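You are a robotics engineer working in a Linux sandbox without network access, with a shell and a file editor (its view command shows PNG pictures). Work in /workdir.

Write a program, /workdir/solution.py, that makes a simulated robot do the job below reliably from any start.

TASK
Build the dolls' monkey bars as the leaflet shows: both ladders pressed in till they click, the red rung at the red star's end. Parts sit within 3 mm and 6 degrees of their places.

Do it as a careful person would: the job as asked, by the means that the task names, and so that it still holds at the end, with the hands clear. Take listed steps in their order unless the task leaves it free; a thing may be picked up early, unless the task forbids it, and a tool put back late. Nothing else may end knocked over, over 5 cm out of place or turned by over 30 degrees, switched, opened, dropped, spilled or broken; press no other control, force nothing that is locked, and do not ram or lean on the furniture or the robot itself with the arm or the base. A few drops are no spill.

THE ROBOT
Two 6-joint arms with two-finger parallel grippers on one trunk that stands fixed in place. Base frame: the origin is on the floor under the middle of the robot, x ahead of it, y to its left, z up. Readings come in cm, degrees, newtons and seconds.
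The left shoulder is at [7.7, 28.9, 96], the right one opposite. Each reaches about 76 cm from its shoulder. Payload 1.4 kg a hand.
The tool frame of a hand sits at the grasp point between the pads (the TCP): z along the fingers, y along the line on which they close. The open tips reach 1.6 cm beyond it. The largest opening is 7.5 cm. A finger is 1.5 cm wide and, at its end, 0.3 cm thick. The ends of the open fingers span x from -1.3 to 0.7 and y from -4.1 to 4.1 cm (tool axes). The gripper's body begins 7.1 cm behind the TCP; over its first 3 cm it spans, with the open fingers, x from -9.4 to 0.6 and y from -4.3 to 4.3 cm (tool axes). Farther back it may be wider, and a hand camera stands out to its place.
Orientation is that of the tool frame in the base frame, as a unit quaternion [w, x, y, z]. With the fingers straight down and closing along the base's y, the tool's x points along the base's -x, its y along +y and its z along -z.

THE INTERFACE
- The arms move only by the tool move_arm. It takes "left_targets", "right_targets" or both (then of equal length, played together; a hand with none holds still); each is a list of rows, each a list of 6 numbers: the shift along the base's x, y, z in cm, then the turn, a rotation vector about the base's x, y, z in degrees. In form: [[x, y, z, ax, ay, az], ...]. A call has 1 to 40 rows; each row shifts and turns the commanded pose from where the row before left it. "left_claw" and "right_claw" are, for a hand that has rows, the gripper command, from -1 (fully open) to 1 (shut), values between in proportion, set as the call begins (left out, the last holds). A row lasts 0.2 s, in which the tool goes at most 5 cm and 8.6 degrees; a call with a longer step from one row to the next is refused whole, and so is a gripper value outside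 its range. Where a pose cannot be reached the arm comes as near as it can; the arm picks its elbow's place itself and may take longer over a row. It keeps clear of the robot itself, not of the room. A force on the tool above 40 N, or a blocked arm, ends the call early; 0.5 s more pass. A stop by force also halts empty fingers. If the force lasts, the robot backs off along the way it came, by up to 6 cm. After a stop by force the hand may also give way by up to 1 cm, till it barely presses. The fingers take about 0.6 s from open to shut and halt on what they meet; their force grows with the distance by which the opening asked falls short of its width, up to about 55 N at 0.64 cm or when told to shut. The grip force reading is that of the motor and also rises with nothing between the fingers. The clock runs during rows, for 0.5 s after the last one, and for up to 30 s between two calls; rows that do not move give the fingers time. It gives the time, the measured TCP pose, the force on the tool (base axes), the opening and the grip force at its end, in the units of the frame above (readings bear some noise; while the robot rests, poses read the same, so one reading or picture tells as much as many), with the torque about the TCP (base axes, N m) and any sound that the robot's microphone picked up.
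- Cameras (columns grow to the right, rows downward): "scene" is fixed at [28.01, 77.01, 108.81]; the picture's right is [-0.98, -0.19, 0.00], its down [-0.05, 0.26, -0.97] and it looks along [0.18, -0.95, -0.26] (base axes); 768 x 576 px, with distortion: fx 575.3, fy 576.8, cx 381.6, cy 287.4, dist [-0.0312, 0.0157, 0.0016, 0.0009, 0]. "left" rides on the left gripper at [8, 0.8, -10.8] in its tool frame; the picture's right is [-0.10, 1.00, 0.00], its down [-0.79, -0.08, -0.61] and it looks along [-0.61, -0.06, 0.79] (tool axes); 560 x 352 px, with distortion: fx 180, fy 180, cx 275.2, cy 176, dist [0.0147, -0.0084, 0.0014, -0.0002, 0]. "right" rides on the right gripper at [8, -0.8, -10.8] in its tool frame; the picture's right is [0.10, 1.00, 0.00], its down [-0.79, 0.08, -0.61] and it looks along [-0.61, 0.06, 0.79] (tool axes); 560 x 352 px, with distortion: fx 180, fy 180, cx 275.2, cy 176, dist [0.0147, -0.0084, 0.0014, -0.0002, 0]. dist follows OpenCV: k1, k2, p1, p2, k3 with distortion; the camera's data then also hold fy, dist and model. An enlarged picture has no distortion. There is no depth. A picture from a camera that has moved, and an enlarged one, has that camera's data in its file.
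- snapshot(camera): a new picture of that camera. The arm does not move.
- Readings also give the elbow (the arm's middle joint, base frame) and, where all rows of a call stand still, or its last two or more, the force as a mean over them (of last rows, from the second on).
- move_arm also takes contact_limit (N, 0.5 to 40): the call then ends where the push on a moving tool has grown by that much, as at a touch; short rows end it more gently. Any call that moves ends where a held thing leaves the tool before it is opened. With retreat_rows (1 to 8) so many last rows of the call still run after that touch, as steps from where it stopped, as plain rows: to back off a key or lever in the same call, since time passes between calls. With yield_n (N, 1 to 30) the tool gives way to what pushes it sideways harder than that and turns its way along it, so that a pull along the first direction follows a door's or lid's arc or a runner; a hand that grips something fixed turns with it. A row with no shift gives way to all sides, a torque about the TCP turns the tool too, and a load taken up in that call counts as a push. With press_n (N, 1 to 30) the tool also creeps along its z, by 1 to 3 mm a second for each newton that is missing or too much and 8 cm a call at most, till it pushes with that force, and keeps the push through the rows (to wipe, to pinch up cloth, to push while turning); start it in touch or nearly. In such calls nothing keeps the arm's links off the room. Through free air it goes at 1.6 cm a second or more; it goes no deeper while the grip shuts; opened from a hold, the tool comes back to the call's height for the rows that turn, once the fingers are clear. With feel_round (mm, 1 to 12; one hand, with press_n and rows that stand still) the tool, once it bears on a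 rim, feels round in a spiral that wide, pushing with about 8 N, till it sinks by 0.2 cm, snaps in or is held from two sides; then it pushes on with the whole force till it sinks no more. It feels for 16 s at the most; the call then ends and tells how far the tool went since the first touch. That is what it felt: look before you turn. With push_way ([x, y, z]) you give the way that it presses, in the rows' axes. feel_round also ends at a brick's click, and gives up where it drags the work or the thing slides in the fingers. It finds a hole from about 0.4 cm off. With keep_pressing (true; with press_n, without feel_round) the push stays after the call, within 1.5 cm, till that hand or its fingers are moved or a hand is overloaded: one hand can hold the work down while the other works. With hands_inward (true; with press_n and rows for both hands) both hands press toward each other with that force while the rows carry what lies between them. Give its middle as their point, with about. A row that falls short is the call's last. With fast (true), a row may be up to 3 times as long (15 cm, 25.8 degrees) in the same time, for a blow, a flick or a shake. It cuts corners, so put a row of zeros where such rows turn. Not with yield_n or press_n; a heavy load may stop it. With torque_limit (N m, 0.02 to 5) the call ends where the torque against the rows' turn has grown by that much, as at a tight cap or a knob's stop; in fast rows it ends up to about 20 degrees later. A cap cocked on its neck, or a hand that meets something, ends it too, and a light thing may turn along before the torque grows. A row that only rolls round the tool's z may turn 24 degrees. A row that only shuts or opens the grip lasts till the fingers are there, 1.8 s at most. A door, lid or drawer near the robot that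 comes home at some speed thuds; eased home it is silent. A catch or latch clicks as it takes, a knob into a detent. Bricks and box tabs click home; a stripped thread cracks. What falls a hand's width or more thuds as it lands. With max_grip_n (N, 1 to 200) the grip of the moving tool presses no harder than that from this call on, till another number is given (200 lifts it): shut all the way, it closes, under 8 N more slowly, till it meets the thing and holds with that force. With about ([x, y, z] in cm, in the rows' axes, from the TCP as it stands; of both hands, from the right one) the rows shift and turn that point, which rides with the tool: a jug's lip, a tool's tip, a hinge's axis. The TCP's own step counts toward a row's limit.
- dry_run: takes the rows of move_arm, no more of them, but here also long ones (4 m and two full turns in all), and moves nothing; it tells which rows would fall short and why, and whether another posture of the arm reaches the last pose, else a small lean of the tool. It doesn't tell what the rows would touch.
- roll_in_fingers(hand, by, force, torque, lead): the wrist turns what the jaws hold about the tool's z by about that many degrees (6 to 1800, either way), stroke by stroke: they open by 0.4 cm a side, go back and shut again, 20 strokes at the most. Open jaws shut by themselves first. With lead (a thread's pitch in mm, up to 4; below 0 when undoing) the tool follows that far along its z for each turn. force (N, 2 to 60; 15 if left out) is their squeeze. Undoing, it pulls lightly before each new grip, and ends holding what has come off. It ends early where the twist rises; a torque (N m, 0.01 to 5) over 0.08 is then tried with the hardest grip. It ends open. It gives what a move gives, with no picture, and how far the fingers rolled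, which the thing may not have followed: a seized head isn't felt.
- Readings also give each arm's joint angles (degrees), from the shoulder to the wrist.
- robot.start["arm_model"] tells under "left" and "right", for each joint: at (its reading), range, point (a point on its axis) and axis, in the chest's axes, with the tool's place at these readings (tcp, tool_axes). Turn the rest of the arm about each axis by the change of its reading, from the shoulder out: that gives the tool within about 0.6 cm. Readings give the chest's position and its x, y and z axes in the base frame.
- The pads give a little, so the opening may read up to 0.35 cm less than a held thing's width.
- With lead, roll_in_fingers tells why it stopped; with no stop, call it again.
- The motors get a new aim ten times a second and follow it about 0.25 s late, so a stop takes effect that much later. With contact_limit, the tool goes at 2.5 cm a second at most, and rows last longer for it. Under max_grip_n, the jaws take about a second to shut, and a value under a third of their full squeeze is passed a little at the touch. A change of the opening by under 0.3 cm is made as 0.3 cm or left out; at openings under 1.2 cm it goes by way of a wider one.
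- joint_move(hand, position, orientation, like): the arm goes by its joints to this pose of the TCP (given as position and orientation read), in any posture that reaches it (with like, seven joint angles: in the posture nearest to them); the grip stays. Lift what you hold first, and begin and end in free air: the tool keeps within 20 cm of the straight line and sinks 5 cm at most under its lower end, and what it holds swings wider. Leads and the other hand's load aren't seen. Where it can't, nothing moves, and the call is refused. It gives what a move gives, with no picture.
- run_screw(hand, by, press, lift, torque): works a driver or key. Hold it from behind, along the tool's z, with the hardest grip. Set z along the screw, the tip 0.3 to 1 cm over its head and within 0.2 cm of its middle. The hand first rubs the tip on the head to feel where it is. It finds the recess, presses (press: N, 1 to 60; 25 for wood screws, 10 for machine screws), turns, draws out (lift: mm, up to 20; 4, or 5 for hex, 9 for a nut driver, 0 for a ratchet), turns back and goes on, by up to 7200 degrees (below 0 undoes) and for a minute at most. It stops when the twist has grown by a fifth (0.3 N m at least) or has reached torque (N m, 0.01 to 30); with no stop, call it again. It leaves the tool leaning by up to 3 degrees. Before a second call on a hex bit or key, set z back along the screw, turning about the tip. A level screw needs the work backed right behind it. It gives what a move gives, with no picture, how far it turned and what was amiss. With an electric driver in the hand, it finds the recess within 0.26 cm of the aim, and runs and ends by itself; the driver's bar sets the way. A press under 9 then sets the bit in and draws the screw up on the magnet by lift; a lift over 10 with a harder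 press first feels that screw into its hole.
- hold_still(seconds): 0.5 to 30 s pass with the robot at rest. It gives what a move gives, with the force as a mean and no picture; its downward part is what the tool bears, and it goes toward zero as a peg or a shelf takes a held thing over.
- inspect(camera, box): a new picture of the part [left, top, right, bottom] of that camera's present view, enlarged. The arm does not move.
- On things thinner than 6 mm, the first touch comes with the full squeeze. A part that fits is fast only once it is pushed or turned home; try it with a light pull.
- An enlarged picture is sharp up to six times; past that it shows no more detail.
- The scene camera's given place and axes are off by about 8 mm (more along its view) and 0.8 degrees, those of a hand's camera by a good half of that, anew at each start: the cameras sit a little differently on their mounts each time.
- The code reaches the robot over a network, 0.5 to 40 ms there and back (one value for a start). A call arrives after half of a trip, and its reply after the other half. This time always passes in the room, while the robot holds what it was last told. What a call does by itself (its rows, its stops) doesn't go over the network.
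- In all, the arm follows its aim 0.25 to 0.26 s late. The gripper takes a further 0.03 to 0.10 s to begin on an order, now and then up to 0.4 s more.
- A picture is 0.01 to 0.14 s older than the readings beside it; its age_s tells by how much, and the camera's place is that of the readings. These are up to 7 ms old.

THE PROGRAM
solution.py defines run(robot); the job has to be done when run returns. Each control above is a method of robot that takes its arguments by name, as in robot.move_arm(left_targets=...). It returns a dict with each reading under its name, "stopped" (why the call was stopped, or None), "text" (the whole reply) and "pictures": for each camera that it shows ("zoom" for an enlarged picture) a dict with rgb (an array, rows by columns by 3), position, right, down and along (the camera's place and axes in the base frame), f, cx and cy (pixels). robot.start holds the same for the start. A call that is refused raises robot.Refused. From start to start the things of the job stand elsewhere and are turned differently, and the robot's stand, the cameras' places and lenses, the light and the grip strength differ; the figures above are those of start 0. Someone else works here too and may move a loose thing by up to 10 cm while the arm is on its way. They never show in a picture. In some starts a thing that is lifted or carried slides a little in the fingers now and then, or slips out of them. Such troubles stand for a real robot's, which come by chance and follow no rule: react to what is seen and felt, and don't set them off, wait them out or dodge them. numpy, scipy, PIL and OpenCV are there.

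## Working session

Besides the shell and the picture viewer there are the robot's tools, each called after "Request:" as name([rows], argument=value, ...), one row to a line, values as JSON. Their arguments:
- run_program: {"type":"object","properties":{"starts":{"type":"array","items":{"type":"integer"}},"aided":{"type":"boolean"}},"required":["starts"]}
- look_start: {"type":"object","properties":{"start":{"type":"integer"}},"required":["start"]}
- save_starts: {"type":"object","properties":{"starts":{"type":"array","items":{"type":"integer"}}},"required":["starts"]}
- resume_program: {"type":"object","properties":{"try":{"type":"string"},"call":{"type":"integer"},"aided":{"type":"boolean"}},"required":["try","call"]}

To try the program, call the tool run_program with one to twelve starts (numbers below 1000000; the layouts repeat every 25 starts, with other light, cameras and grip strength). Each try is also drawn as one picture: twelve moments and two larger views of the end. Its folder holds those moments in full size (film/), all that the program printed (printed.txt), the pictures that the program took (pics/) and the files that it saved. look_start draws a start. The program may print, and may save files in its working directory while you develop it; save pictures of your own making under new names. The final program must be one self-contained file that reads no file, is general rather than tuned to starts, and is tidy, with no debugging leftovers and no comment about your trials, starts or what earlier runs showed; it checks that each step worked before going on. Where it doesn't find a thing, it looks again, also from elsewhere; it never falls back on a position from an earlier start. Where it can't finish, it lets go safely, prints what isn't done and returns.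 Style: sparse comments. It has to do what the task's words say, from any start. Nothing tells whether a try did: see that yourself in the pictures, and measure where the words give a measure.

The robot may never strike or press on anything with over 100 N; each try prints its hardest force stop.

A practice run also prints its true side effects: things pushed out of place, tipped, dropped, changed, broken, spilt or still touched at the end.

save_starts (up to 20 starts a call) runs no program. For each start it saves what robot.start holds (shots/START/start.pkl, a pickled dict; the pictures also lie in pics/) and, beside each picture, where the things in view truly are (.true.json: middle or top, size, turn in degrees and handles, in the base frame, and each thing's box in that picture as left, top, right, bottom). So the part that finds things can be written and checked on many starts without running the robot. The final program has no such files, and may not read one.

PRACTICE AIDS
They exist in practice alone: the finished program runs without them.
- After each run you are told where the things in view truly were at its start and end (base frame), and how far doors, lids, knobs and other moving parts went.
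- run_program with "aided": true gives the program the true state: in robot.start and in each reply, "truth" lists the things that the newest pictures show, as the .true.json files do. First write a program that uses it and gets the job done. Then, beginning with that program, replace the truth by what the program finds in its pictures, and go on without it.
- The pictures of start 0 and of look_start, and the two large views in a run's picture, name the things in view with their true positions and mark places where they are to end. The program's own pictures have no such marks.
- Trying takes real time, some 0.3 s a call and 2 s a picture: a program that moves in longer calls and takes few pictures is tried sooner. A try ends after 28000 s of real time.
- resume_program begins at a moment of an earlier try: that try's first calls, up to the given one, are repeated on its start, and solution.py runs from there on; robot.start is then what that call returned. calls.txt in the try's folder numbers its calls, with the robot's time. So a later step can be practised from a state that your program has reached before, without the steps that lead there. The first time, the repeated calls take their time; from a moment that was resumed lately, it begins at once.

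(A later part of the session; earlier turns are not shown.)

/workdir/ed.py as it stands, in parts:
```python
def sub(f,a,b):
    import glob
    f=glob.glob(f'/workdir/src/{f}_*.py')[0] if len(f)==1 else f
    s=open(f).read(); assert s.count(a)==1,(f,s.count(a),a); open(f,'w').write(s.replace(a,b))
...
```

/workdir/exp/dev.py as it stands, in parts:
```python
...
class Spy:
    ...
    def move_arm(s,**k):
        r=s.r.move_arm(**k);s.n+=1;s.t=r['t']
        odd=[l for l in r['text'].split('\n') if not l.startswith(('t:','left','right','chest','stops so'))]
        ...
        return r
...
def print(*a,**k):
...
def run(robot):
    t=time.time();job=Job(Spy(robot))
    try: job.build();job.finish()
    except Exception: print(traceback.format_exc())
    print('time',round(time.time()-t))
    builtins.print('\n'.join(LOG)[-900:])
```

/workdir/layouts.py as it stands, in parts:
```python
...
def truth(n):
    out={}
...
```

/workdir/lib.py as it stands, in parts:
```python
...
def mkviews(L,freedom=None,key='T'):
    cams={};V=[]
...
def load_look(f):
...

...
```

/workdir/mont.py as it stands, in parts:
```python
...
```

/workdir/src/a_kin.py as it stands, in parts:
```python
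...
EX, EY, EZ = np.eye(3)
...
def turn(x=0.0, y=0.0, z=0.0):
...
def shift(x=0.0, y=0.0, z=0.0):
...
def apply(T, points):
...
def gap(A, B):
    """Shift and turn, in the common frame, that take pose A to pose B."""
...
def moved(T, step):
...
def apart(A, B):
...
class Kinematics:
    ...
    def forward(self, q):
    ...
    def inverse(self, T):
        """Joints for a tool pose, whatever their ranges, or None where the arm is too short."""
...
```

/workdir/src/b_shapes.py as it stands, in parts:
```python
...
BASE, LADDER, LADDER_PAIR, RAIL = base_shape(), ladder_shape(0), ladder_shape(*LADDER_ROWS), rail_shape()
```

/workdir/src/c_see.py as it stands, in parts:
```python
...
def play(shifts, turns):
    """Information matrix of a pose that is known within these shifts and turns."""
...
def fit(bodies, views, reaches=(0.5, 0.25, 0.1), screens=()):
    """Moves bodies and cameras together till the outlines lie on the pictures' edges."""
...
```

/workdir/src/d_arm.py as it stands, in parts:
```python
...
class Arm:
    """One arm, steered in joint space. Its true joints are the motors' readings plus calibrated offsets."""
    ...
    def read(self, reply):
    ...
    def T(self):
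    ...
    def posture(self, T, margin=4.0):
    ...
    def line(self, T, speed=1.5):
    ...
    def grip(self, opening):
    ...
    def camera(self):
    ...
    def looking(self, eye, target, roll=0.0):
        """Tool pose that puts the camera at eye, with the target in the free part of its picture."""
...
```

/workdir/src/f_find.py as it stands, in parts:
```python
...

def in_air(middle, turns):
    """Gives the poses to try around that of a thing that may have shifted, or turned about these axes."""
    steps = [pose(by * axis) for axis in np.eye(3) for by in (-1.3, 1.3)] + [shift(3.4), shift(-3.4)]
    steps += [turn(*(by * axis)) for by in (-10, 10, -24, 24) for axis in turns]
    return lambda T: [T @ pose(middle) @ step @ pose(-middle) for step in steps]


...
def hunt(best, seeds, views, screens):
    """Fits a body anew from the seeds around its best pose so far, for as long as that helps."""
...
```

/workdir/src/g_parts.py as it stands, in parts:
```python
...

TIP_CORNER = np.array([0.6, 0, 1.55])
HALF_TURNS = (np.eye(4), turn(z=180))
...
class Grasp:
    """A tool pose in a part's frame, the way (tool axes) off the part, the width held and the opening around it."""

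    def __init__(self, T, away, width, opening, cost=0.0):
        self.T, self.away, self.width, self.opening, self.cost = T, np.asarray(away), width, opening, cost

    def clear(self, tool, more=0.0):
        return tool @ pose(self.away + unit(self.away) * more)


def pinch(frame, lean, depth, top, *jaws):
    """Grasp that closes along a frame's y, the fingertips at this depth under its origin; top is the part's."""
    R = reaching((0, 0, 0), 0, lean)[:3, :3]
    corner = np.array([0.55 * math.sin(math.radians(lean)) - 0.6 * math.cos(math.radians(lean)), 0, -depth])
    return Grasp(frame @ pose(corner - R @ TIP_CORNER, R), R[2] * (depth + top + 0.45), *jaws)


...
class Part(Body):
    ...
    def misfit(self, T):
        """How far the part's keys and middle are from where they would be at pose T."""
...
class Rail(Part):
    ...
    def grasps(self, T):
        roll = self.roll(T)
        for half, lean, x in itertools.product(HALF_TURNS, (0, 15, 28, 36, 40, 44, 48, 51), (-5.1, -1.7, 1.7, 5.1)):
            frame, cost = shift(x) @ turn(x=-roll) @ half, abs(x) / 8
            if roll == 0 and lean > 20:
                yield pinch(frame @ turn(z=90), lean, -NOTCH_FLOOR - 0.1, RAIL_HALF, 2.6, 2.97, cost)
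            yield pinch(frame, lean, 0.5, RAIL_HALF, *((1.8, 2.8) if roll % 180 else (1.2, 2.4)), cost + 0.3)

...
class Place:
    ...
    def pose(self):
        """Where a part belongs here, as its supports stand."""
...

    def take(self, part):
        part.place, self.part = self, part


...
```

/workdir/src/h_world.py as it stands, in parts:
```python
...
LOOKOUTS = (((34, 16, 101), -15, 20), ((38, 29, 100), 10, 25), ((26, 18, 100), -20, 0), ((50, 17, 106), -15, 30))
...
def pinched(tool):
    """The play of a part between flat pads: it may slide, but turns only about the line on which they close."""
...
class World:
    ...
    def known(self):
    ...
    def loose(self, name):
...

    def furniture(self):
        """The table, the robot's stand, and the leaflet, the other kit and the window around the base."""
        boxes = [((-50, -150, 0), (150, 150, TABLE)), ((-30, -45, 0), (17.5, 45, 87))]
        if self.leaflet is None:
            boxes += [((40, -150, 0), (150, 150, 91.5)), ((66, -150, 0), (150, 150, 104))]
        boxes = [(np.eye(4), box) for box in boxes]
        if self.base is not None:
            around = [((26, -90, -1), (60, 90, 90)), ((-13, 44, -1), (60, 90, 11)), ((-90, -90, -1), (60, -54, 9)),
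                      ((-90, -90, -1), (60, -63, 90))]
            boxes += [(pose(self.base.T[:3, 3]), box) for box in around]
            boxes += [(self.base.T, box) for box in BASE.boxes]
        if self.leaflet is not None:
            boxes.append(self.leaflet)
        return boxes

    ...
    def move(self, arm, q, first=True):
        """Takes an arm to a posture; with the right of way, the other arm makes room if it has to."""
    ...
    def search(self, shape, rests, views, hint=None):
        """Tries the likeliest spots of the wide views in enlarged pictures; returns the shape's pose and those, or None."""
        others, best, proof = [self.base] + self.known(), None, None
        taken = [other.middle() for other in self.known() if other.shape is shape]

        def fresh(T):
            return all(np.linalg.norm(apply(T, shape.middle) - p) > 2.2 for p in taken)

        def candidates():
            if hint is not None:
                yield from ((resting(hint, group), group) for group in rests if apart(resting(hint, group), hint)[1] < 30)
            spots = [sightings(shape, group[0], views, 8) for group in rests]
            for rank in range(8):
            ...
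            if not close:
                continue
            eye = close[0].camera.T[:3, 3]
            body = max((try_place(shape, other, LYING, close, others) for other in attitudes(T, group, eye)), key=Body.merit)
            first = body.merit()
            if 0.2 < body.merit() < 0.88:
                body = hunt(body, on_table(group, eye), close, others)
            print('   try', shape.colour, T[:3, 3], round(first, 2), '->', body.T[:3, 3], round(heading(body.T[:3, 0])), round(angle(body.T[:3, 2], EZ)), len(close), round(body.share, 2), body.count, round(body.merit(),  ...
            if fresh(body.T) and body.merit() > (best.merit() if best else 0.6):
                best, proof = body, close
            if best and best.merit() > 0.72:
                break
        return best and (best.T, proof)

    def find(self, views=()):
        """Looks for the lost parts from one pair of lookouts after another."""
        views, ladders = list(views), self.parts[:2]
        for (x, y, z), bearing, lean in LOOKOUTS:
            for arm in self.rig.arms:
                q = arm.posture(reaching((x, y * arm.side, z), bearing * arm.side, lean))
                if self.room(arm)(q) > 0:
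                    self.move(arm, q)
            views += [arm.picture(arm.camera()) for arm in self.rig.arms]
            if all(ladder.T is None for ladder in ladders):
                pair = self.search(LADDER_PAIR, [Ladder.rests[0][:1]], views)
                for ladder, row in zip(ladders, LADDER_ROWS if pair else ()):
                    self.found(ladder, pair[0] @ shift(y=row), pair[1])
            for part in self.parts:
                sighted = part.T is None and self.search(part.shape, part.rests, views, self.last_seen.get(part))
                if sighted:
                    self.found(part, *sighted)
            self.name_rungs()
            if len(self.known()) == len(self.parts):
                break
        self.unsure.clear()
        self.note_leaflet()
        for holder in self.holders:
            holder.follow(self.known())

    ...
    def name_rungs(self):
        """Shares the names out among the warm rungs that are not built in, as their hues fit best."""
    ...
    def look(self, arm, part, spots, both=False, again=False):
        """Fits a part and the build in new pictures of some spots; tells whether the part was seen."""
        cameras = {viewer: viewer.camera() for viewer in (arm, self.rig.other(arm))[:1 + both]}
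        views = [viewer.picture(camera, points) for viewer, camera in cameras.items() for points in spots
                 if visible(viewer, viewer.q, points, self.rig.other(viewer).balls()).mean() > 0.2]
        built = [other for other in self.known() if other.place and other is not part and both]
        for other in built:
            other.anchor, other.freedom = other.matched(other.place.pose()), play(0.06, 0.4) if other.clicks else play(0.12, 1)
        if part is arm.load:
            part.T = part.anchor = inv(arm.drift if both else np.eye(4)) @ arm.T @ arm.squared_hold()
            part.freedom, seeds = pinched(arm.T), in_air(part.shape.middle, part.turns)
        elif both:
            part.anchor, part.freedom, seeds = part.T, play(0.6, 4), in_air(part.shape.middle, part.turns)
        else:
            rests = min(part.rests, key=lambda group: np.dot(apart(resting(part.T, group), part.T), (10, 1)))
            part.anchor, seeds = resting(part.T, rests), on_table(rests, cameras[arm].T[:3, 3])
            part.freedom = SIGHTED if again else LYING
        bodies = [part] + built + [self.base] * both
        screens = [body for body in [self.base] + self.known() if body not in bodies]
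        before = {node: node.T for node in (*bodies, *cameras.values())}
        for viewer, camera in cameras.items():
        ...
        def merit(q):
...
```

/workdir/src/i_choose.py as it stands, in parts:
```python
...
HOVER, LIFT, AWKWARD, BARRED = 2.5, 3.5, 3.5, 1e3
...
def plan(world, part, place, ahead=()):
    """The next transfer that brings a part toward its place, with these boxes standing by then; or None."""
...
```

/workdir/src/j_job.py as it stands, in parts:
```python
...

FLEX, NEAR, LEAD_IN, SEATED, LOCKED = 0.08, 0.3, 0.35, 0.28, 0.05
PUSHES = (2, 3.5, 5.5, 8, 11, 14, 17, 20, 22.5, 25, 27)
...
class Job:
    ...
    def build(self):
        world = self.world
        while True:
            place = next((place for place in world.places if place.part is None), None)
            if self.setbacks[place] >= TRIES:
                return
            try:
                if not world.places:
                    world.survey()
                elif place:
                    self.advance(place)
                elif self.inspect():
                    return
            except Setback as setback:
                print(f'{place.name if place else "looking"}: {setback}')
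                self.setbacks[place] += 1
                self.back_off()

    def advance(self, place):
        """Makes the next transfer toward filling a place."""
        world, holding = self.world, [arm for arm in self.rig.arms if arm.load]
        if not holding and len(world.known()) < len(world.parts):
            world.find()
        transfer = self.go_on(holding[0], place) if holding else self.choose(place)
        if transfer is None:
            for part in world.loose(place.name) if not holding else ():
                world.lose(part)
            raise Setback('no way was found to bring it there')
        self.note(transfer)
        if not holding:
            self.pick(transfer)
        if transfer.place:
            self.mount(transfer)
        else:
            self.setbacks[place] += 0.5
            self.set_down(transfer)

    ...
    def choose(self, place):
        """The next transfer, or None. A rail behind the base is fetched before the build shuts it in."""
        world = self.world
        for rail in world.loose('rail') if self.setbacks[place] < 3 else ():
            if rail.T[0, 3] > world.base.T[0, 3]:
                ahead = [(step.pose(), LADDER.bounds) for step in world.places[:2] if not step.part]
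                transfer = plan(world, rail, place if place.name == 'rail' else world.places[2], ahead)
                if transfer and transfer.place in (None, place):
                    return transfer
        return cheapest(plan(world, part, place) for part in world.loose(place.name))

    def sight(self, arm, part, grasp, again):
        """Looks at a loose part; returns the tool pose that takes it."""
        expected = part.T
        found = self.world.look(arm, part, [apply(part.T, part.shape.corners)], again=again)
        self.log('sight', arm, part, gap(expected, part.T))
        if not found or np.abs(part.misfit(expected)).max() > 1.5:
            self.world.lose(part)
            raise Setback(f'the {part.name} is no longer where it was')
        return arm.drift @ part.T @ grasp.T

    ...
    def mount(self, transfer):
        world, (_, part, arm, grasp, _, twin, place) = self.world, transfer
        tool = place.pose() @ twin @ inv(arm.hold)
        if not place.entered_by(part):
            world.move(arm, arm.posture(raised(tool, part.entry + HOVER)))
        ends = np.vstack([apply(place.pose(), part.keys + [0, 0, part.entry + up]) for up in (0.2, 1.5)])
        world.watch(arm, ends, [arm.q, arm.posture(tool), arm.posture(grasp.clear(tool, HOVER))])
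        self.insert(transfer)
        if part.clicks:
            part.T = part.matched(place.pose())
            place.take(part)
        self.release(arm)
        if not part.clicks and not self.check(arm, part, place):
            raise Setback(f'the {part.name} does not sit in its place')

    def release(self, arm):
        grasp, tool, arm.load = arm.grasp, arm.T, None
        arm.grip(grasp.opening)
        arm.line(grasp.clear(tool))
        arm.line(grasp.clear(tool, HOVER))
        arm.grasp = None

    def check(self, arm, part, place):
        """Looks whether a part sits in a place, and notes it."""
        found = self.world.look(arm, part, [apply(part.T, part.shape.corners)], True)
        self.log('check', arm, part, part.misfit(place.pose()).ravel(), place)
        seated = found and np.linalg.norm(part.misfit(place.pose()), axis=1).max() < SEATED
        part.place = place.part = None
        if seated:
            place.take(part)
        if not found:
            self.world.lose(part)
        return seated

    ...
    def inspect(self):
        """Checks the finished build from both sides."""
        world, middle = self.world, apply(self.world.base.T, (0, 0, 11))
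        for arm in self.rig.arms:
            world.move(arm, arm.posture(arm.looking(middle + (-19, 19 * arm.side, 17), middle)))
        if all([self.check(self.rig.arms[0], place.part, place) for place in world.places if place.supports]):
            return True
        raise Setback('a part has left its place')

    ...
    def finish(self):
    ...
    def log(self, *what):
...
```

View /workdir/v/a.png

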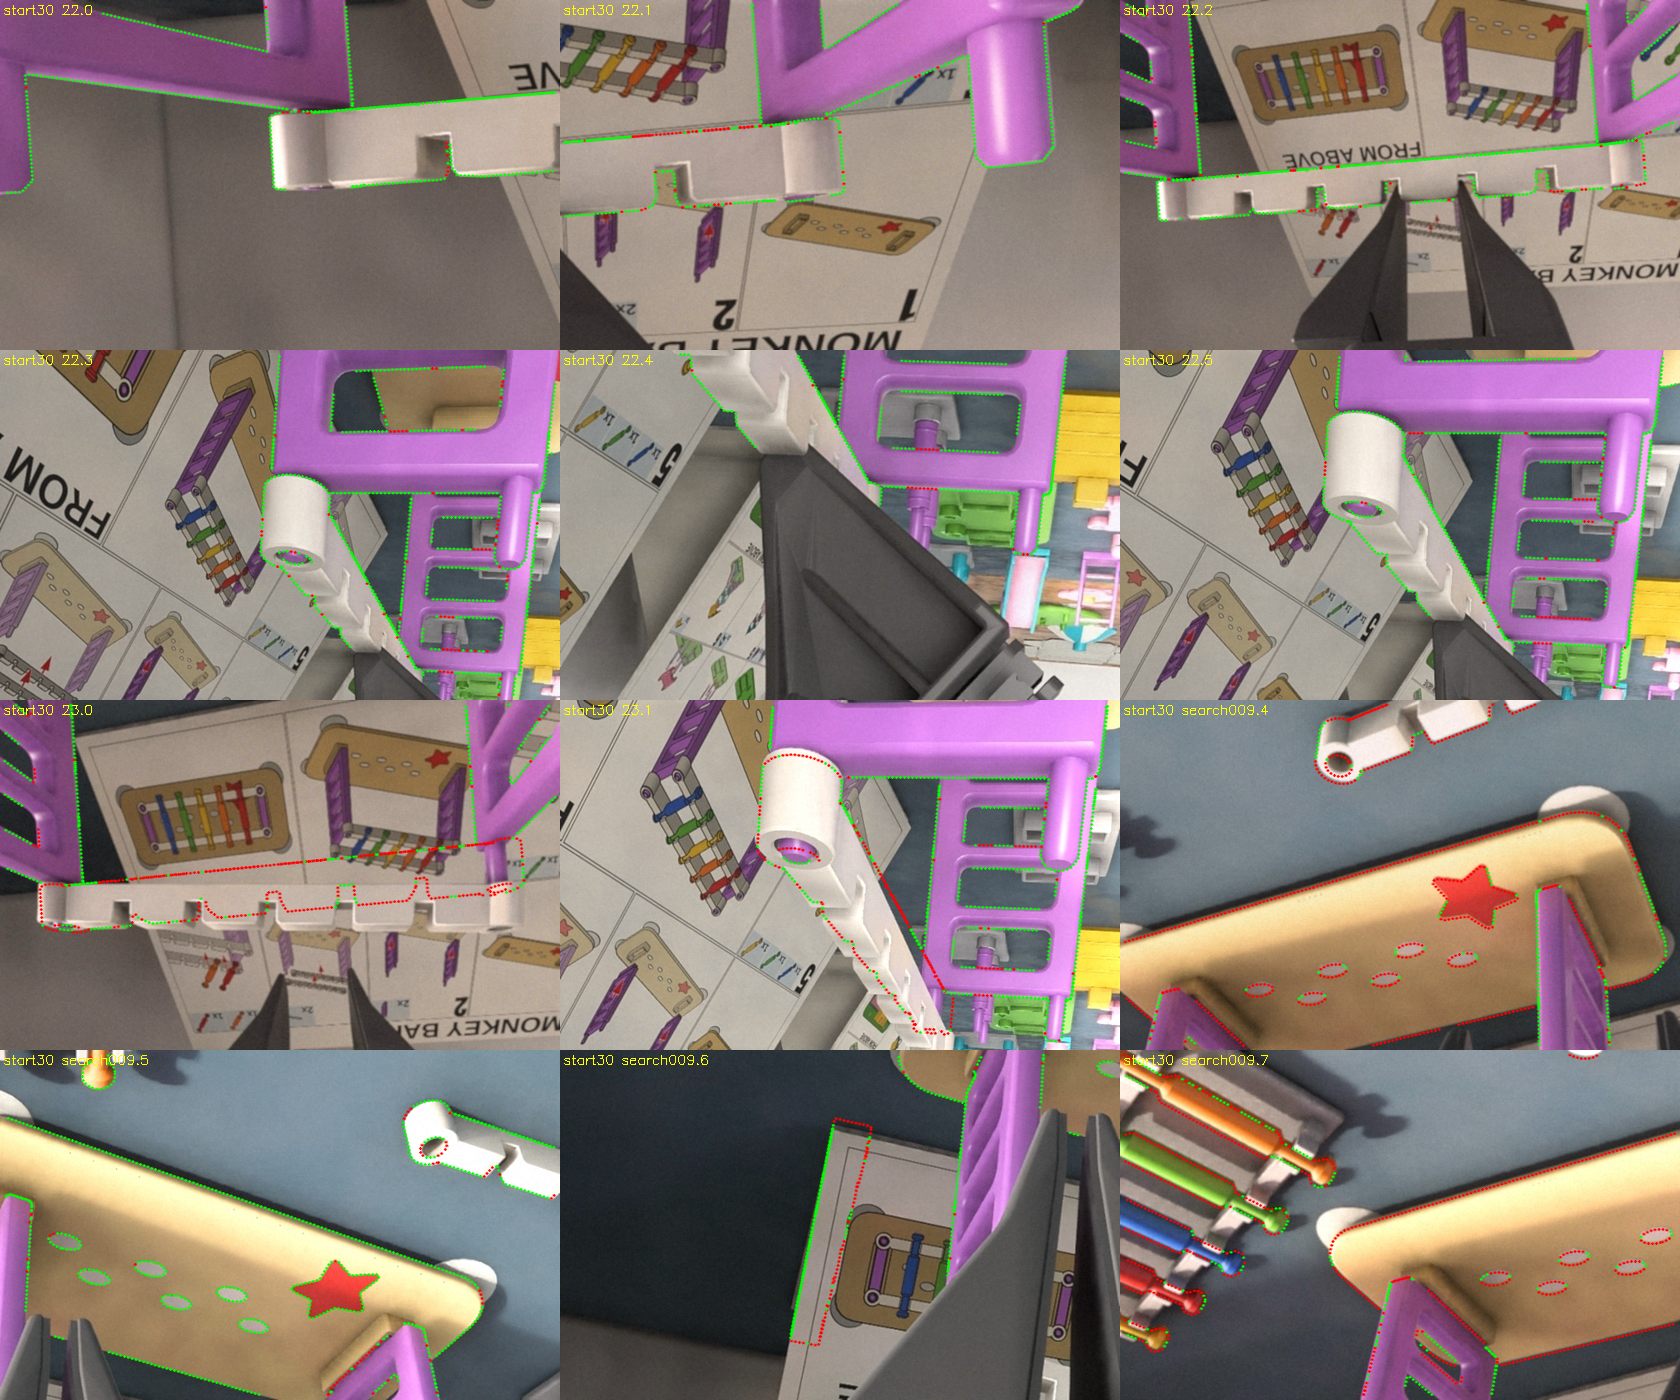

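```bash
cd /workdir; cat layouts.py | head -40; ls runs | tail -5; ls shots/5; python3 -c "
import json;d=json.load(open('shots/5/pics/'+[f for f in __import__('os').listdir('shots/5/pics') if 'true' in f][0]));print(str(d)[:600])"; cat t_plan.py | head -30
```

```text
import json,glob,numpy as np,cv2
def truth(n):
    out={}
    for f in sorted(glob.glob(f'/workdir/shots/{n}/pics/*.true.json')):
        for t in json.load(open(f))['things']:
            out[(t['name'],tuple(t['centre']))]=t
    return list(out.values())
BASEXY={n:(57,0) for n in range(25)};BASEXY.update({2:(56.3,0),3:(55.9,-.7),6:(55.8,0),12:(56.4,-2),7:(55.5,0),17:(55,0),16:(62.1,-1),19:(56.2,-11.9),21:(56.8,-4.8),22:(56.7,-2.8)})
if __name__=='__main__':
    from mont import mont
    ims=[]
    S=3.4
    for n in range(25):
        im=np.full((int(66*S),int(100*S),3),40,np.uint8)
        def P(p): return (int((48-p[1])*S),int((82-p[0])*S))
        def box(c,s,yaw,col):
            a=np.radians(yaw);R=np.array([[np.cos(a),-np.sin(a)],[np.sin(a),np.cos(a)]])
            pts=[P(np.array(c[:2])+R@(np.array(k)*s[:2]/2)) for k in ((1,1),(1,-1),(-1,-1),(-1,1))]
            cv2.fillConvexPoly(im,np.array(pts),col)
        box(BASEXY[n],np.array([11.6,28]),0,(100,170,200))
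        T=truth(n)
        for t in sorted(T,key=lambda t:'holder' not in t['name']):
            col={'notched':(255,255,255),'end':(200,60,160),'red':(0,0,255),'orange':(0,130,255),'yellow':(0,255,255),'green':(0,200,0),'blue':(255,80,0)}.get(t['name'].split()[0],(110,110,110))
            box(t['centre'],np.array(t['size']),t['yaw'],col)
        for s in(-1,1): cv2.circle(im,P((7.7,28.9*s)),int(50*S),(80,80,80),1)
        ims.append(im)
    mont(ims,5,'v/a.png')
025_start33
025_start37
025_start41
025_start42
025_start44
pics
start.pkl
{'time_s': 0.0, 'things': [{'name': 'notched rail', 'centre': [44.1, 14.6, 74.9], 'size': [22.2, 1.8, 1.8], 'yaw': 93.0, 'tilt': 0, 'foot_top_z': [74.0, 75.8], 'box': [284, 394, 413, 509]}, {'name': 'notched rail', 'centre': [38.8, -4.1, 74.9], 'size': [22.2, 1.8, 1.8], 'yaw': -174.0, 'tilt': 0, 'foot_top_z': [74.0, 75.8], 'box': [400, 361, 580, 419]}, {'name': 'red rung', 'centre': [48.1, -23.0, 75.6], 'size': [1.2, 9.0, 1.2], 'yaw': -68.0, 'tilt': 11, 'foot_top_z': [74.9, 76.4], 'box': [455, 312, 519, 325]}, {'name': 'orange rung', 'centre': [43.1, -11.0, 75.6], 'size': [1.2, 9.0, 1.2], 'yaw
exec(open('lib.py').read())
from layouts import truth,BASEXY
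def setup(n):
    rig=Rig(FakeRobot(n));W=World(rig);W.base=Body(BASE,shift(*BASEXY[n],BASE_TOP));W.places=places_on(W.base)
    for t in truth(n):
        name={'end ladder':'ladder','notched rail':'rail'}.get(t['name'],t['name'])
        p=next((p for p in W.parts if p.name==name and p.T is None),None)
        if p: p.T=shift(*t['centre'][:2],{'ladder':74.7}.get(name,t['centre'][2]))@turn(z=t['yaw']+(0 if name=='rail' else 90))
    for h in W.holders: h.follow(W.known())
    b=W.base.T[:3,3];far=[apply(p.T,p.shape.corners) for p in W.known()];far=np.vstack(far);far=far[abs(far[:,1]-b[1]+8)<24]
    W.note_leaflet()
    return rig,W
def descr(t):
    if t is None: return 'NONE'
    z=t.grasp.T[:3,2]
    return f"{t.arm.hand[0]}{t.cost:.1f} l{angle(z,-EZ):.0f}"+('w' if t.part.name=='rail' and t.grasp.width<2 else '')+(f"s{angle(t.twin[:3,2],EZ):.0f}" if t.twin[2,2]<.99 else '')+(f"z{t.grasp.T[2,3]:.0f}" if t.part.name=='ladder' else '')+('' if t.place else f' VIA {t.part.name} {t.goal[:2,3]} {heading(t.goal[:3,0]):.0f}')
if __name__=='__main__':
  for n in map(int,sys.argv[1:]) if sys.argv[1:] else range(25):
    rig,W=setup(n);out=[];t0=time.time();job=Job(rig.robot);job.rig,job.world=rig,W
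    for pl in W.places:
      for k in range(4):
        t=job.choose(pl);out.append(descr(t))
        if t is None: break
        t.part.T=t.goal
        if t.place: t.part.place=pl;pl.part=t.part;break
    print(n,round(time.time()-t0),'|'.join(out))
```

```bash
cd /workdir; cat > trystats.py <<'E'
import re,glob,sys,numpy as np
from layouts import truth
rows=[]
for f in sorted(glob.glob('runs/02[0-9]_start*/log.txt')+glob.glob('runs/01[6-9]_start*/log.txt')+glob.glob('runs/0[3-9]*_start*/log.txt')):
    n=int(re.search(r'start(\d+)',f)[1]);T=truth(n%25);first=True
    for l in open(f):
        if l.startswith('=='): first=False
        m=re.match(r'\s+try (\w+) \[(.*?)\] (\S+) -> \[(.*?)\] (\S+) (\S+) (\d+) (\S+) (\d+) (\S+)',l)
        if not m: continue
        p=np.array(m[4].split(),float);name={'white':'rail','purple':'ladder'}.get(m[1],'rung')
        c=[np.array(t['centre'][:2]) for t in T if name in t['name'] and 'holder' not in t['name']]
        if name=='ladder': c=[np.mean(c,0)]+c
        d=min(np.linalg.norm(p[:2]-x) for x in c)
        rows.append((name,d<1.5 and (name!='rail' or abs(float(m[6]))<20),first,float(m[10]),int(m[9]),f[5:-8],p))
for name in ('rail','ladder','rung'):
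    t=sorted((r[3],r[4]) for r in rows if r[0]==name and r[1])
    print(name,len(t),'true low',t[:14])
    fs=sorted((r for r in rows if r[0]==name and not r[1]),key=lambda r:-r[3])
    print('  other high',[(r[3],r[4],r[2],r[5],r[6].round().tolist()) for r in fs[:14]])
E
python3 trystats.py
```

```text
rail 97 true low [(0.03, 10), (0.14, 100), (0.82, 268), (0.83, 269), (0.84, 323), (0.86, 144), (0.88, 143), (0.89, 212), (0.89, 223), (0.89, 341), (0.9, 136), (0.9, 223), (0.9, 626), (0.91, 271)]
  other high [(0.97, 640, False, '025_start33', [43.0, 12.0, 75.0]), (0.96, 630, True, '019_start12', [40.0, -19.0, 75.0]), (0.95, 246, False, '024_start10', [29.0, -1.0, 75.0]), (0.95, 622, True, '025_start37', [40.0, -19.0, 75.0]), (0.93, 162, True, '023_start22', [64.0, 6.0, 75.0]), (0.92, 213, False, '019_start12', [32.0, 13.0, 75.0]), (0.92, 158, True, '020_start22', [63.0, 6.0, 75.0]), (0.91, 105, True, '020_start22', [41.0, 10.0, 75.0]), (0.7, 195, False, '025_start30', [42.0, -20.0, 75.0]), (0.68, 163, False, '025_start30', [77.0, -16.0, 75.0]), (0.57, 145, True, '020_start3', [47.0, 22.0, 75.0]), (0.55, 128, True, '024_start13', [73.0, 15.0, 75.0]), (0.48, 29, False, '024_start10', [77.0, 3.0, 75.0]), (0.48, 244, True, '024_start14', [66.0, -1.0, 75.0])]
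ladder 92 true low [(0.01, 8), (0.02, 12), (0.04, 28), (0.04, 29), (0.04, 32), (0.05, 41), (0.05, 43), (0.06, 41), (0.07, 35), (0.08, 41), (0.12, 91), (0.12, 102), (0.13, 110), (0.14, 123)]
  other high [(0.93, 735, True, '020_start22', [50.0, 21.0, 75.0]), (0.92, 913, True, '022_start24', [70.0, 24.0, 75.0]), (0.92, 731, True, '023_start22', [50.0, 21.0, 75.0]), (0.92, 927, True, '023_start24', [70.0, 24.0, 75.0]), (0.91, 407, True, '019_start12', [57.0, 27.0, 75.0]), (0.91, 907, True, '020_start24', [70.0, 24.0, 75.0]), (0.9, 784, True, '024_start11', [58.0, 31.0, 75.0]), (0.89, 912, True, '021_start24', [70.0, 24.0, 75.0]), (0.89, 780, True, '024_start13', [54.0, 28.0, 75.0]), (0.88, 136, True, '019_start4', [72.0, 29.0, 75.0]), (0.88, 434, True, '024_start18', [56.0, 31.0, 75.0]), (0.76, 560, True, '019_start12', [53.0, 22.0, 75.0]), (0.74, 322, True, '019_start4', [72.0, 28.0, 75.0]), (0.66, 443, True, '025_start37', [53.0, 22.0, 75.0])]
rung 221 true low [(0.07, 10), (0.15, 18), (0.47, 39), (0.47, 66), (0.47, 68), (0.58, 80), (0.58, 81), (0.59, 84), (0.61, 83), (0.62, 160), (0.63, 143), (0.64, 168), (0.64, 176), (0.65, 166)]
  other high [(0.9, 294, True, '020_start23', [42.0, -31.0, 76.0]), (0.9, 302, True, '021_start23', [39.0, -23.0, 76.0]), (0.9, 235, True, '023_start22', [52.0, -24.0, 76.0]), (0.9, 230, True, '025_start37', [52.0, -42.0, 76.0]), (0.89, 82, False, '020_start22', [58.0, -41.0, 76.0]), (0.89, 258, True, '020_start5', [47.0, -24.0, 76.0]), (0.89, 229, True, '023_start24', [51.0, -30.0, 76.0]), (0.89, 232, True, '023_start24', [51.0, -34.0, 76.0]), (0.89, 211, True, '025_start37', [54.0, -29.0, 76.0]), (0.88, 221, True, '019_start19', [54.0, -34.0, 76.0]), (0.88, 239, True, '020_start22', [52.0, -24.0, 76.0]), (0.88, 237, True, '020_start22', [53.0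, -28.0, 76.0]), (0.88, 293, True, '020_start23', [39.0, -23.0, 76.0]), (0.88, 232, True, '023_start22', [53.0, -28.0, 76.0])]
```

```bash
cd /workdir; python3 - <<'E'
import re,glob,numpy as np
for f in sorted(glob.glob('runs/02[0-9]_start*/log.txt')):
    for l in open(f):
        m=re.match(r'\s+(\d+) (lifted|aim) (.*?) s(\S+) d \[(.*?)\]',l)
        if m:
            d=np.array(m[5].split(),float)
            if np.linalg.norm(d[:3])>0.45 or np.linalg.norm(d[3:])>3.5: print(f[5:-8],m[1],m[2],m[3],m[4],d)
E
grep -h "!!" runs/02*/log.txt | sed 's/.*\[//' | cut -c1-60 | sort | uniq -c | sort -rn | head
```

```text
020_start22 25 lifted rail 0.66/219 [ 0.19 -0.04 -0.33  3.67 -2.12  2.65]
020_start22 26 aim rail 0.94/1277 [-0.23  0.05  0.23 -3.68  3.09 -2.62]
020_start23 14 aim ladder 0.79/463 [ 0.06  0.   -0.58  0.18  0.05  0.15]
020_start3 25 lifted rail 0.82/217 [ 0.37 -0.22 -0.21  0.2  -1.93  0.45]
021_start23 4 lifted ladder 0.93/102 [-0.6  -0.37  0.85  7.12 -7.17  3.41]
021_start23 5 aim ladder 0.88/490 [ 0.26  0.38 -0.55 -8.04  7.07 -3.31]
021_start23 31 lifted ladder 0.96/158 [-0.41  0.1  -0.52 -0.29 -1.36  0.48]
021_start23 32 aim ladder 0.95/747 [ 0.07 -0.04  0.73 -0.33  0.86 -0.16]
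021_start24 5 aim ladder 0.90/636 [-0.03 -0.17  0.48  2.12 -0.36  1.37]
021_start24 37 aim ladder 0.86/570 [ 0.18  0.21 -0.48 -1.59  4.7   0.05]
021_start6 4 lifted ladder 0.89/104 [-0.1  -0.01 -0.65 -1.06 -1.87  0.65]
021_start6 5 aim ladder 0.92/592 [ 0.06  0.05  0.76  0.65  1.54 -0.01]
021_start7 4 lifted rail 0.61/256 [ 0.39  0.09 -0.27 -1.58 -0.55 -2.46]
021_start7 56 aim ladder 0.90/624 [ 0.16  0.15 -1.25 -0.28  8.83  0.79]
022_start23 4 lifted ladder 0.91/80 [-0.43  0.06  0.16 -0.3   1.55 -0.88]
022_start23 16 aim ladder 0.80/600 [-0.26  0.08  0.3  -1.41 -3.43  1.83]
022_start23 34 aim ladder 0.92/572 [-0.43 -0.04  0.74  0.44 -6.45 -0.18]
022_start6 4 lifted ladder 0.85/96 [-0.2  -0.03 -0.52 -0.56 -1.35  0.13]
022_start6 5 aim ladder 0.94/528 [0.01 0.06 0.68 0.52 1.3  0.05]
022_start6 15 lifted ladder 0.97/170 [ 0.07  0.02 -0.54 -0.85 -1.7   0.  ]
022_start6 16 aim ladder 0.91/384 [ 0.19 -0.07  0.46  0.74  2.19 -0.43]
022_start6 32 aim ladder 0.85/801 [-0.09  0.4  -0.24 -7.73 -1.46 -2.05]
022_start6 43 aim ladder 0.82/858 [ 0.1  -0.41  0.31  7.95  0.94  2.11]
023_start22 17 lifted rail 0.87/243 [ 0.23  0.23 -0.38 -8.43  6.07 -5.51]
023_start22 18 aim rail 0.92/1240 [-0.23 -0.2   0.31  8.27 -5.15  5.14]
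023_start23 5 aim ladder 0.87/490 [ 0.01  0.04 -0.94 -0.18  0.52 -0.09]
023_start23 11 lifted ladder 0.90/150 [-0.41 -0.03 -0.35 -0.07 -3.1  -0.14]
023_start23 12 aim ladder 0.92/694 [ 0.16 -0.02  0.54 -0.29  2.95  0.02]
024_start0 5 aim ladder 0.88/593 [ 0.01 -0.04  0.45 -0.27  0.01 -0.33]
024_start13 4 lifted ladder 0.93/105 [-0.01  0.09 -0.62  0.01 -0.04  0.14]
024_start13 5 aim ladder 0.96/552 [-0.03 -0.07  0.63  0.33  0.09  0.11]
024_start18 4 lifted ladder 0.98/130 [ 0.33  0.11 -0.69 -0.21 -2.74 -0.03]
024_start18 5 aim ladder 0.85/475 [ 0.1  -0.07 -0.49  0.09  2.85 -0.7 ]
024_start9 4 lifted ladder 0.90/99 [-0.15  0.1  -0.43 -0.24 -1.27 -0.14]
024_start9 5 aim ladder 0.79/556 [-0.01 -0.03  0.58 -0.08  1.17 -0.12]
024_start9 11 aim ladder 0.89/464 [-0.12  0.    0.44 -0.07 -1.33 -0.09]
025_start30 5 aim ladder 0.86/420 [-0.25  0.07  0.37 -0.42 -2.57 -0.04]
025_start30 12 lifted ladder 0.93/105 [ 0.01  0.15 -1.07  0.21 -0.48  0.92]
025_start30 13 aim ladder 0.92/502 [-0.1  -0.18  1.09 -0.34  0.41 -0.75]
025_start37 5 aim ladder 0.92/564 [-0.02  0.01 -0.62 -0.46  0.07 -0.11]
025_start41 4 lifted rail 0.65/283 [ 0.27 -0.03  0.23  1.04 -4.79 -1.1 ]
025_start42 10 aim ladder 0.90/521 [-0.19 -0.06  0.75 -0.01 -1.71  0.04]
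    200 'stops so far: 3, the hardest at 47 N']
     91 'stops so far: 1']
     73 'heard: snap']
      2 'heard: snap', 'stops so far: 3, the hardest at 47 N']
      1 0.49, -0.01, -0.82]', 'stopped in row 5 (left hand): it sank
      1 0.38, -0.05, -0.08]']
      1 -0.08, 0.11, -0.01]']
      1 'stops so far: 2']
      1 'stops so far: 2', 'stopped in row 5 (left hand): the arm wa
      1 'stops so far: 1', 'stopped in row 5 (left hand): the arm wa
```

```bash
cd /workdir; cat ed.py; cat > /tmp/e1.py <<'E'
from ed import *
sub('f','''def in_air(middle, turns):
    """Gives the poses to try around that of a thing that may have shifted, or turned about these axes."""
    steps = [pose(by * axis) for axis in np.eye(3) for by in (-1.3, 1.3)] + [shift(3.4), shift(-3.4)]
    steps += [turn(*(by * axis)) for by in (-10, 10, -24, 24) for axis in turns]
    return lambda T: [T @ pose(middle) @ step @ pose(-middle) for step in steps]
''','''def in_air(part):
    """Gives the poses to try around that of a part that may have shifted, turned, or ridden up at one end."""
    turns = [(key, 90 * EY / key[0] * rise / np.pi) for key in part.keys for rise in (0.9, 1.8)]
    turns += [(part.shape.middle, by * axis) for by in (-10, 10, -24, 24) for axis in part.turns]
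    steps = [pose(by * axis) for axis in np.eye(3) for by in (-1.3, 1.3)] + [shift(3.4), shift(-3.4)]
    steps += [pose(pivot) @ turn(*by) @ pose(-pivot) for pivot, by in turns]
    return lambda T: [T @ step for step in steps]
''')
sub('h','pinched(arm.T), in_air(part.shape.middle, part.turns)','pinched(arm.T), in_air(part)')
sub('h','''        elif both:
            part.anchor, part.freedom, seeds = part.T, play(0.6, 4), in_air(part.shape.middle, part.turns)''','''        elif both or self.lodged(part):
            part.anchor, part.freedom, seeds = part.T, play(0.6, 4), in_air(part)''')
E
PYTHONPATH=. python3 /tmp/e1.py; python3 - <<'E'
from lib import *
B,V=load_look('runs/025_start30/look023.pkl');d=pickle.load(open('runs/025_start30/look023.pkl','rb'))
V=mkviews(d['views'],key='anchor')
r=Rail('rail',RAIL);r.T=r.anchor=B[d['part']].T;r.freedom=play(.6,4)
built=[b for b in B if b.name=='ladder'];others=[b for k,b in enumerate(B) if k!=d['part'] and b not in built and b.name!='base']
for b in built: b.freedom=play(.06,.4)
bodies=[r]+built+[B[0]]
fit(bodies,V,(0.8,.4,.2,.1),others);print(r.merit(),[v.camera.share for v in V],gap(r.anchor,r.T))
t=time.time();best=hunt(r,in_air(r),V,bodies[1:]+others);print(best.merit(),best.share,gap(r.anchor,best.T),gap(best.anchor,best.T),time.time()-t)
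r.T,r.anchor=best.T,best.anchor;fit(bodies,V,(.4,.2,.1),others);print(r.merit(),[v.camera.share for v in V],apply(r.T,r.keys))
E
```

```text
def sub(f,a,b):
    import glob
    f=glob.glob(f'/workdir/src/{f}_*.py')[0] if len(f)==1 else f
    s=open(f).read(); assert s.count(a)==1,(f,s.count(a),a); open(f,'w').write(s.replace(a,b))
def between(f,a,b,new):
    "replace from the start of a up to (not including) b; b None = end"
    import glob
    f=glob.glob(f'/workdir/src/{f}_*.py')[0] if len(f)==1 else f
    s=open(f).read(); assert s.count(a)==1,(f,s.count(a),a)
    i=s.index(a); j=len(s) if b is None else s.index(b,i+1)
    open(f,'w').write(s[:i]+new+s[j:])
0.3879181562056174 [np.float64(0.4826446280991736), np.float64(0.8454301075268817)] [ 0.63 -0.17 -0.42 -2.12 -0.23 -3.79]
0.9069415356433546 0.924812030075188 [-0.08 -0.13  0.98  5.59  0.43  0.6 ] [-0.1   0.11 -0.35 -2.42  0.22  0.17] 2.251934289932251
0.90421510167441 [np.float64(0.9285714285714286), np.float64(0.9281914893617021)] [[ 58.91 -11.56  89.27]
 [ 59.04   8.74  91.26]]
```

```bash
cd /workdir; cat > /tmp/e2.py <<'E'
from ed import *
sub('h','elif both or self.lodged(part):','elif both:')
sub('g','''    """A tool pose in a part's frame, the way (tool axes) off the part, the width held and the opening around it."""

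    def __init__(self, T, away, width, opening, cost=0.0):
        self.T, self.away, self.width, self.opening, self.cost = T, np.asarray(away), width, opening, cost
''','''    """A tool pose in a part's frame, the way (tool axes) off the part, the width held and the opening around it.

    Fingers that might drag a mounted part up with them first leave it by a sidestep.
    """

    def __init__(self, T, away, width, opening, cost=0.0, sidestep=None):
        self.T, self.away, self.sidestep = T, np.asarray(away), sidestep
        self.width, self.opening, self.cost = width, opening, cost
''')
sub('g','''def pinch(frame, lean, depth, top, *jaws):''','''def pinch(frame, lean, depth, top, *jaws, snug=False):''')
sub('g','''    return Grasp(frame @ pose(corner - R @ TIP_CORNER, R), R[2] * (depth + top + 0.45), *jaws)''',
'''    return Grasp(frame @ pose(corner - R @ TIP_CORNER, R), R[2] * (depth + top + 0.45), *jaws,
                 sidestep=R.T @ (-1.8, 0, 0.2) if snug else None)''')
sub('g','RAIL_HALF, 2.6, 2.97, cost)','RAIL_HALF, 2.6, 2.97, cost, snug=True)')
sub('g','''    def take(self, part):''','''    def seats(self, part):
        return part.name == self.name and np.linalg.norm(part.misfit(self.pose()), axis=1).max() < SEATED

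    def take(self, part):''')
sub('g','''TIP_CORNER = np.array([0.6, 0, 1.55])''','''TIP_CORNER, SEATED = np.array([0.6, 0, 1.55]), 0.28''')
sub('j','FLEX, NEAR, LEAD_IN, SEATED, LOCKED = 0.08, 0.3, 0.35, 0.28, 0.05','FLEX, NEAR, LEAD_IN, LOCKED = 0.08, 0.3, 0.35, 0.05')
sub('j','''        seated = found and np.linalg.norm(part.misfit(place.pose()), axis=1).max() < SEATED
''','''        seated = found and place.seats(part)
''')
sub('j','''        self.release(arm)
        if not part.clicks and''','''        self.release(arm, grasp.sidestep)
        if not part.clicks and''')
sub('j','''    def release(self, arm):
        grasp, tool, arm.load = arm.grasp, arm.T, None
        arm.grip(grasp.opening)
        arm.line(grasp.clear(tool))
        arm.line(grasp.clear(tool, HOVER))
''','''    def release(self, arm, sidestep=None):
        grasp, tool, arm.load = arm.grasp, arm.T, None
        arm.grip(grasp.opening)
        if sidestep is not None:
            tool = tool @ pose(sidestep)
            arm.line(tool)
        arm.line(grasp.clear(tool))
        arm.line(grasp.clear(tool, HOVER))
''')
sub('j','''            world.find()
        transfer = self.go_on''','''            world.find()
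        if place.part:
            return
        transfer = self.go_on''')
sub('j','''        """The next transfer, or None. A rail behind the base is fetched before the build shuts it in."""
        world = self.world
        for rail in world.loose('rail') if self.setbacks[place] < 3 else ():''','''        """The next transfer, or None. A rail behind the base is fetched before the build shuts it in."""
        world = self.world
        lodged = [part for part in world.loose(place.name) if world.lodged(part)]
        for rail in world.loose('rail') if self.setbacks[place] < 3 and not lodged else ():''')
sub('j','for part in world.loose(place.name))\n\n    def sight','for part in lodged or world.loose(place.name))\n\n    def sight')
sub('j','[apply(part.T, part.shape.corners)], again=again)','[apply(part.T, part.shape.corners)], self.world.lodged(part), again)')
sub('j','''        world, middle = self.world, apply(self.world.base.T, (0, 0, 11))
        for arm in self.rig.arms:
            world.move(arm, arm.posture(arm.looking(middle + (-19, 19 * arm.side, 17), middle)))
''','''        world = self.world
        world.face_build()
''')
sub('j','''    job.build()
    job.finish()''','''    try:
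        job.build()
    finally:
        job.finish()''')
sub('h','''    def furniture(self):''','''    def openings(self, part):
        """The free places, for parts of this kind, whose supports stand."""
        return [place for place in self.places if place.name.split()[-1] == part.name.split()[-1] and not place.part
                and all(support.part for support in place.supports)]

    def lodged(self, part):
        """Whether a loose part lies in or on the build."""
        return any(np.abs(part.misfit(place.pose())).max() < 3 for place in self.openings(part))

    def furniture(self):''')
sub('h','''    def find(self, views=()):
        """Looks for the lost parts from one pair of lookouts after another."""
        views, ladders = list(views), self.parts[:2]
        for (x, y, z), bearing, lean in LOOKOUTS:
''','''    def face_build(self):
        middle = apply(self.base.T, (0, 0, 11))
        for arm in self.rig.arms:
            self.move(arm, arm.posture(arm.looking(middle + (-19, 19 * arm.side, 17), middle)))

    def search_build(self, part):
        """Looks whether a part that was lost near the build has stayed on it."""
        near = [place for place in self.openings(part) if apart(place.pose(), self.last_seen[part])[0] < 9]
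        if near:
            self.face_build()
        for place in near:
            part.T = place.pose()
            self.look(self.rig.arms[0], part, [apply(part.T, part.shape.corners)], True)
            if part.merit() > 0.72 and self.lodged(part):
                if place.seats(part) and not part.clicks:
                    place.take(part)
                return
            part.T = None

    def find(self, views=()):
        """Looks for the lost parts on the build, then from one pair of lookouts after another."""
        views, ladders = list(views), self.parts[:2]
        for part in self.last_seen:
            if part.T is None:
                self.search_build(part)
        for (x, y, z), bearing, lean in LOOKOUTS:
            if len(self.known()) == len(self.parts):
                break
''')
sub('h','''            self.name_rungs()
            if len(self.known()) == len(self.parts):
                break
''','''            self.name_rungs()
''')
sub('h','''        others, best, proof = [self.base] + self.known(), None, None
''','''        others, best, proof = [self.base] + self.known(), None, None
        least = 0.78 if shape.colour == 'white' else 0.6
''')
sub('h','(best.merit() if best else 0.6)','(best.merit() if best else least)')
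E
PYTHONPATH=. python3 /tmp/e2.py
cat > exp/slipstop.py <<'E'

def release(self,arm,sidestep=None):
    R=self.rig.robot.r;h=arm.hand
    def show(r): builtins.print('\n'.join(l for l in r['text'].split('\n') if not l.startswith(('right','chest'))),'\nSTOPPED:',r['stopped'],'\n')
    show(R.move_arm(**{h+'_targets':[[0]*6]*3,h+'_claw':1,'max_grip_n':3}))
    d=-arm.T[:3,2]*1.2
    show(R.move_arm(**{h+'_targets':[[*map(float,d),0,0,0]]*10}))
    show(R.move_arm(**{h+'_targets':[[0]*6]*2}))
    show(R.move_arm(**{h+'_targets':[[0,0,2,0,0,0],[0]*6]}))
    raise KeyError
Job.release=release
E
./mk.sh exp/dev.py exp/slipstop.py; cat mk.sh
```

```text
#!/bin/bash
cd /workdir; cat src/[a-z]_*.py $@ > solution.py; python3 -m py_compile solution.py
```

Request:
run_program(starts=[0])

```text
start 0: the program ran to its end; ended at 162 s after 149 calls; force stops 0; side effects: none; picture: runs/026_start0/film.png
truly, at the start (base frame, cm): notched rail middle [35.9, 15.1, 74.9], turned -27.0 degrees; notched rail middle [29.8, -11.3, 74.9], turned -125.0 degrees; red rung middle [54.9, -34.9, 75.6], turned -100.0 degrees; orange rung middle [57.1, -22.0, 75.6], turned -100.0 degrees; yellow rung middle [54.1, -39.4, 75.6], turned -100.0 degrees; green rung middle [56.3, -26.3, 75.6], turned -100.0 degrees; blue rung middle [55.6, -30.7, 75.6], turned -100.0 degrees; end ladder middle [65.6, 28.4, 82.6], turned -120.0 degrees; end ladder middle [62.2, 22.5, 82.6], turned -120.0 degrees; ladder holder middle [63.9, 25.4, 74.9], turned -120.0 degrees; rung holder middle [55.6, -30.6, 75.0], turned -100.0 degrees
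truly, at the end (base frame, cm): notched rail middle [35.9, 15.1, 74.9], turned -27.0 degrees; notched rail middle [29.8, -11.3, 74.9], turned -125.0 degrees; red rung middle [54.9, -34.9, 75.6], turned -100.0 degrees; orange rung middle [57.1, -22.0, 75.6], turned -100.0 degrees; yellow rung middle [54.1, -39.4, 75.6], turned -100.0 degrees; green rung middle [56.3, -26.3, 75.6], turned -100.0 degrees; blue rung middle [55.6, -30.7, 75.6], turned -100.0 degrees; end ladder middle [56.8, -10.2, 83.2], turned -90.0 degrees; end ladder middle [61.9, 22.3, 82.6], turned -119.0 degrees; rung holder middle [55.6, -30.6, 75.0], turned -100.0 degrees; monkey bars leaflet middle [77.9, -10.6, 87.3], turned -104.0 degrees; ladder holder middle [63.6, 25.3, 74.9], turned -119.0 degrees
t: 157.8
left_position: [56.45, -10.22, 82.87]
left_orientation: [0.567, -0.025, 0.824, -0.014]
left_wrist_force: [-1.0, 1.1, -0.4]
left_mean force: [-1.39, 1.73, -0.11]
left_wrist_torque: [0.0, -0.06, 0.01]
left_gripper_width: 1.18
left_grip_force: 7.3
left_joint angles: [47.7, 62.3, 0.0, 69.0, -11.6, 134.0, 24.8]
left_elbow: [23.11, 11.2, 108.29]
left joints allow a turn about the tool's z of: [140.0, -90.0] 
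STOPPED: None 

t: 160.4
left_position: [47.91, -10.4, 85.18]
left_orientation: [0.56, -0.018, 0.828, -0.018]
left_wrist_force: [0.0, 0.4, -0.2]
left_wrist_torque: [0.02, 0.05, 0.0]
left_gripper_width: 0.04
left_grip_force: 0.0
left_joint angles: [54.9, 48.4, 0.0, 88.8, -12.7, 138.9, 30.5]
left_elbow: [18.5, 12.19, 113.5]
left joints allow a turn about the tool's z of: [150.0, -80.0]
stopped in row 8 (left hand): the held thing left the tool; the commanded pose is now the measured one 
STOPPED: stopped in row 8 (left hand): the held thing left the tool; the commanded pose is now the measured one 

t: 161.3
left_position: [47.91, -10.4, 85.18]
left_orientation: [0.56, -0.018, 0.828, -0.018]
left_wrist_force: [0.2, -0.3, -0.1]
left_mean force: [0.14, -0.05, -0.13]
left_wrist_torque: [0.02, 0.05, -0.02]
left_gripper_width: 0.04
left_grip_force: 0.0
left_joint angles: [54.9, 48.4, 0.0, 88.8, -12.7, 138.9, 30.5]
left_elbow: [18.5, 12.19, 113.5]
left joints allow a turn about the tool's z of: [150.0, -80.0] 
STOPPED: None 

t: 162.2
left_position: [47.71, -10.08, 85.87]
left_orientation: [0.555, -0.013, 0.832, -0.01]
left_wrist_force: [0.2, 0.1, -2.3]
left_wrist_torque: [-0.04, -0.01, 0.0]
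left_gripper_width: 0.04
left_grip_force: 0.1
left_joint angles: [54.9, 47.1, 0.0, 88.5, -9.8, 138.8, 30.5]
left_elbow: [18.29, 12.6, 114.0]
left joints allow a turn about the tool's z of: [150.0, -80.0] 
STOPPED: None 

Traceback (most recent call last):
  File "solution.py", line 2023, in run
    try: job.build();job.finish()
         ~~~~~~~~~^^
  File "solution.py", line 1671, in build
    self.advance(place)
    ~~~~~~~~~~~~^^^^^^^
  File "solution.py", line 1695, in advance
    self.mount(transfer)
    ~~~~~~~~~~^^^^^^^^^^
  File "solution.py", line 1871, in mount
    self.release(arm, grasp.sidestep)
    ~~~~~~~~~~~~^^^^^^^^^^^^^^^^^^^^^
  File "solution.py", line 2036, in release
    raise KeyError
KeyError

time 121
```

```bash
cd /workdir; cat > exp/chaos.py <<'E'

# practice only: lets go of parts at random moments, to exercise the recovery
KINDS=('ladder','rail','rung')
_init=Job.__init__
def init(self,robot):
    _init(self,robot);robot.job=self
    rng=robot.rng=np.random.default_rng(int(abs(robot.start['pictures']['left']['rgb'].astype(int).sum())))
    robot.plan={int(k):int(rng.integers(0,7)) for k in DROPS(rng)};robot.k=-1;robot.m=0;robot.had=None
    print('  chaos',robot.plan)
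Job.__init__=init
_move=Spy.move_arm
def move_arm(s,**k):
    arm=next((a for a in s.job.rig.arms if a.load),None)
    if arm and arm.load is not s.had: s.m=0
    s.had=arm and arm.load
    key=arm and arm.hand+'_targets'
    if arm and key in k and len(k[key])>3:
        step=sum(p.part is not None for p in s.job.world.places)
        if s.plan.get(step)==s.m or (step in s.plan and s.plan[step]>s.m and len(k[key])>12 and s.rng.random()<.5):
            del s.plan[step];n=int(s.rng.integers(1,len(k[key])))
            _move(s,**{key:k[key][:n]})
            _move(s,**{key:[[0]*6]*5,arm.hand+'_claw':1-2*(arm.grasp.opening+.1)/7.5})
            r=_move(s,**{key:[[0]*6]*3,arm.hand+'_claw':1});arm.read(r)
            r=dict(r,stopped='DROP');print(f'DROP {arm.load.name} at',(arm.T@arm.hold)[:3,3].round(),'opening',r[arm.hand+'_gripper_width'])
            arm.command=arm.encoders
            back=gap(arm.drive.forward(s.cmd(arm,k[key][:n])),arm.drive.forward(arm.encoders))
            r=dict(_move(s,**{key:[back.tolist()]}),stopped='DROP')
            return r
        s.m+=1
    return _move(s,**k)
def cmd(s,arm,rows):
    T=arm.drive.forward(s.before)
    for r in rows: T=moved(T,np.array(r))
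    return arm.drive.inverse(T)
Spy.cmd=cmd
_send=Arm.send
def send(self,*a,**k):
    self.rig.robot.before=self.command;return _send(self,*a,**k)
Arm.send=send
Spy.move_arm=move_arm
E
cat > exp/d1.py <<'E'
def DROPS(rng): return [rng.integers(2,4),rng.integers(4,9)]
E
./mk.sh exp/dev.py exp/chaos.py exp/d1.py
```

```text
(no output)
```

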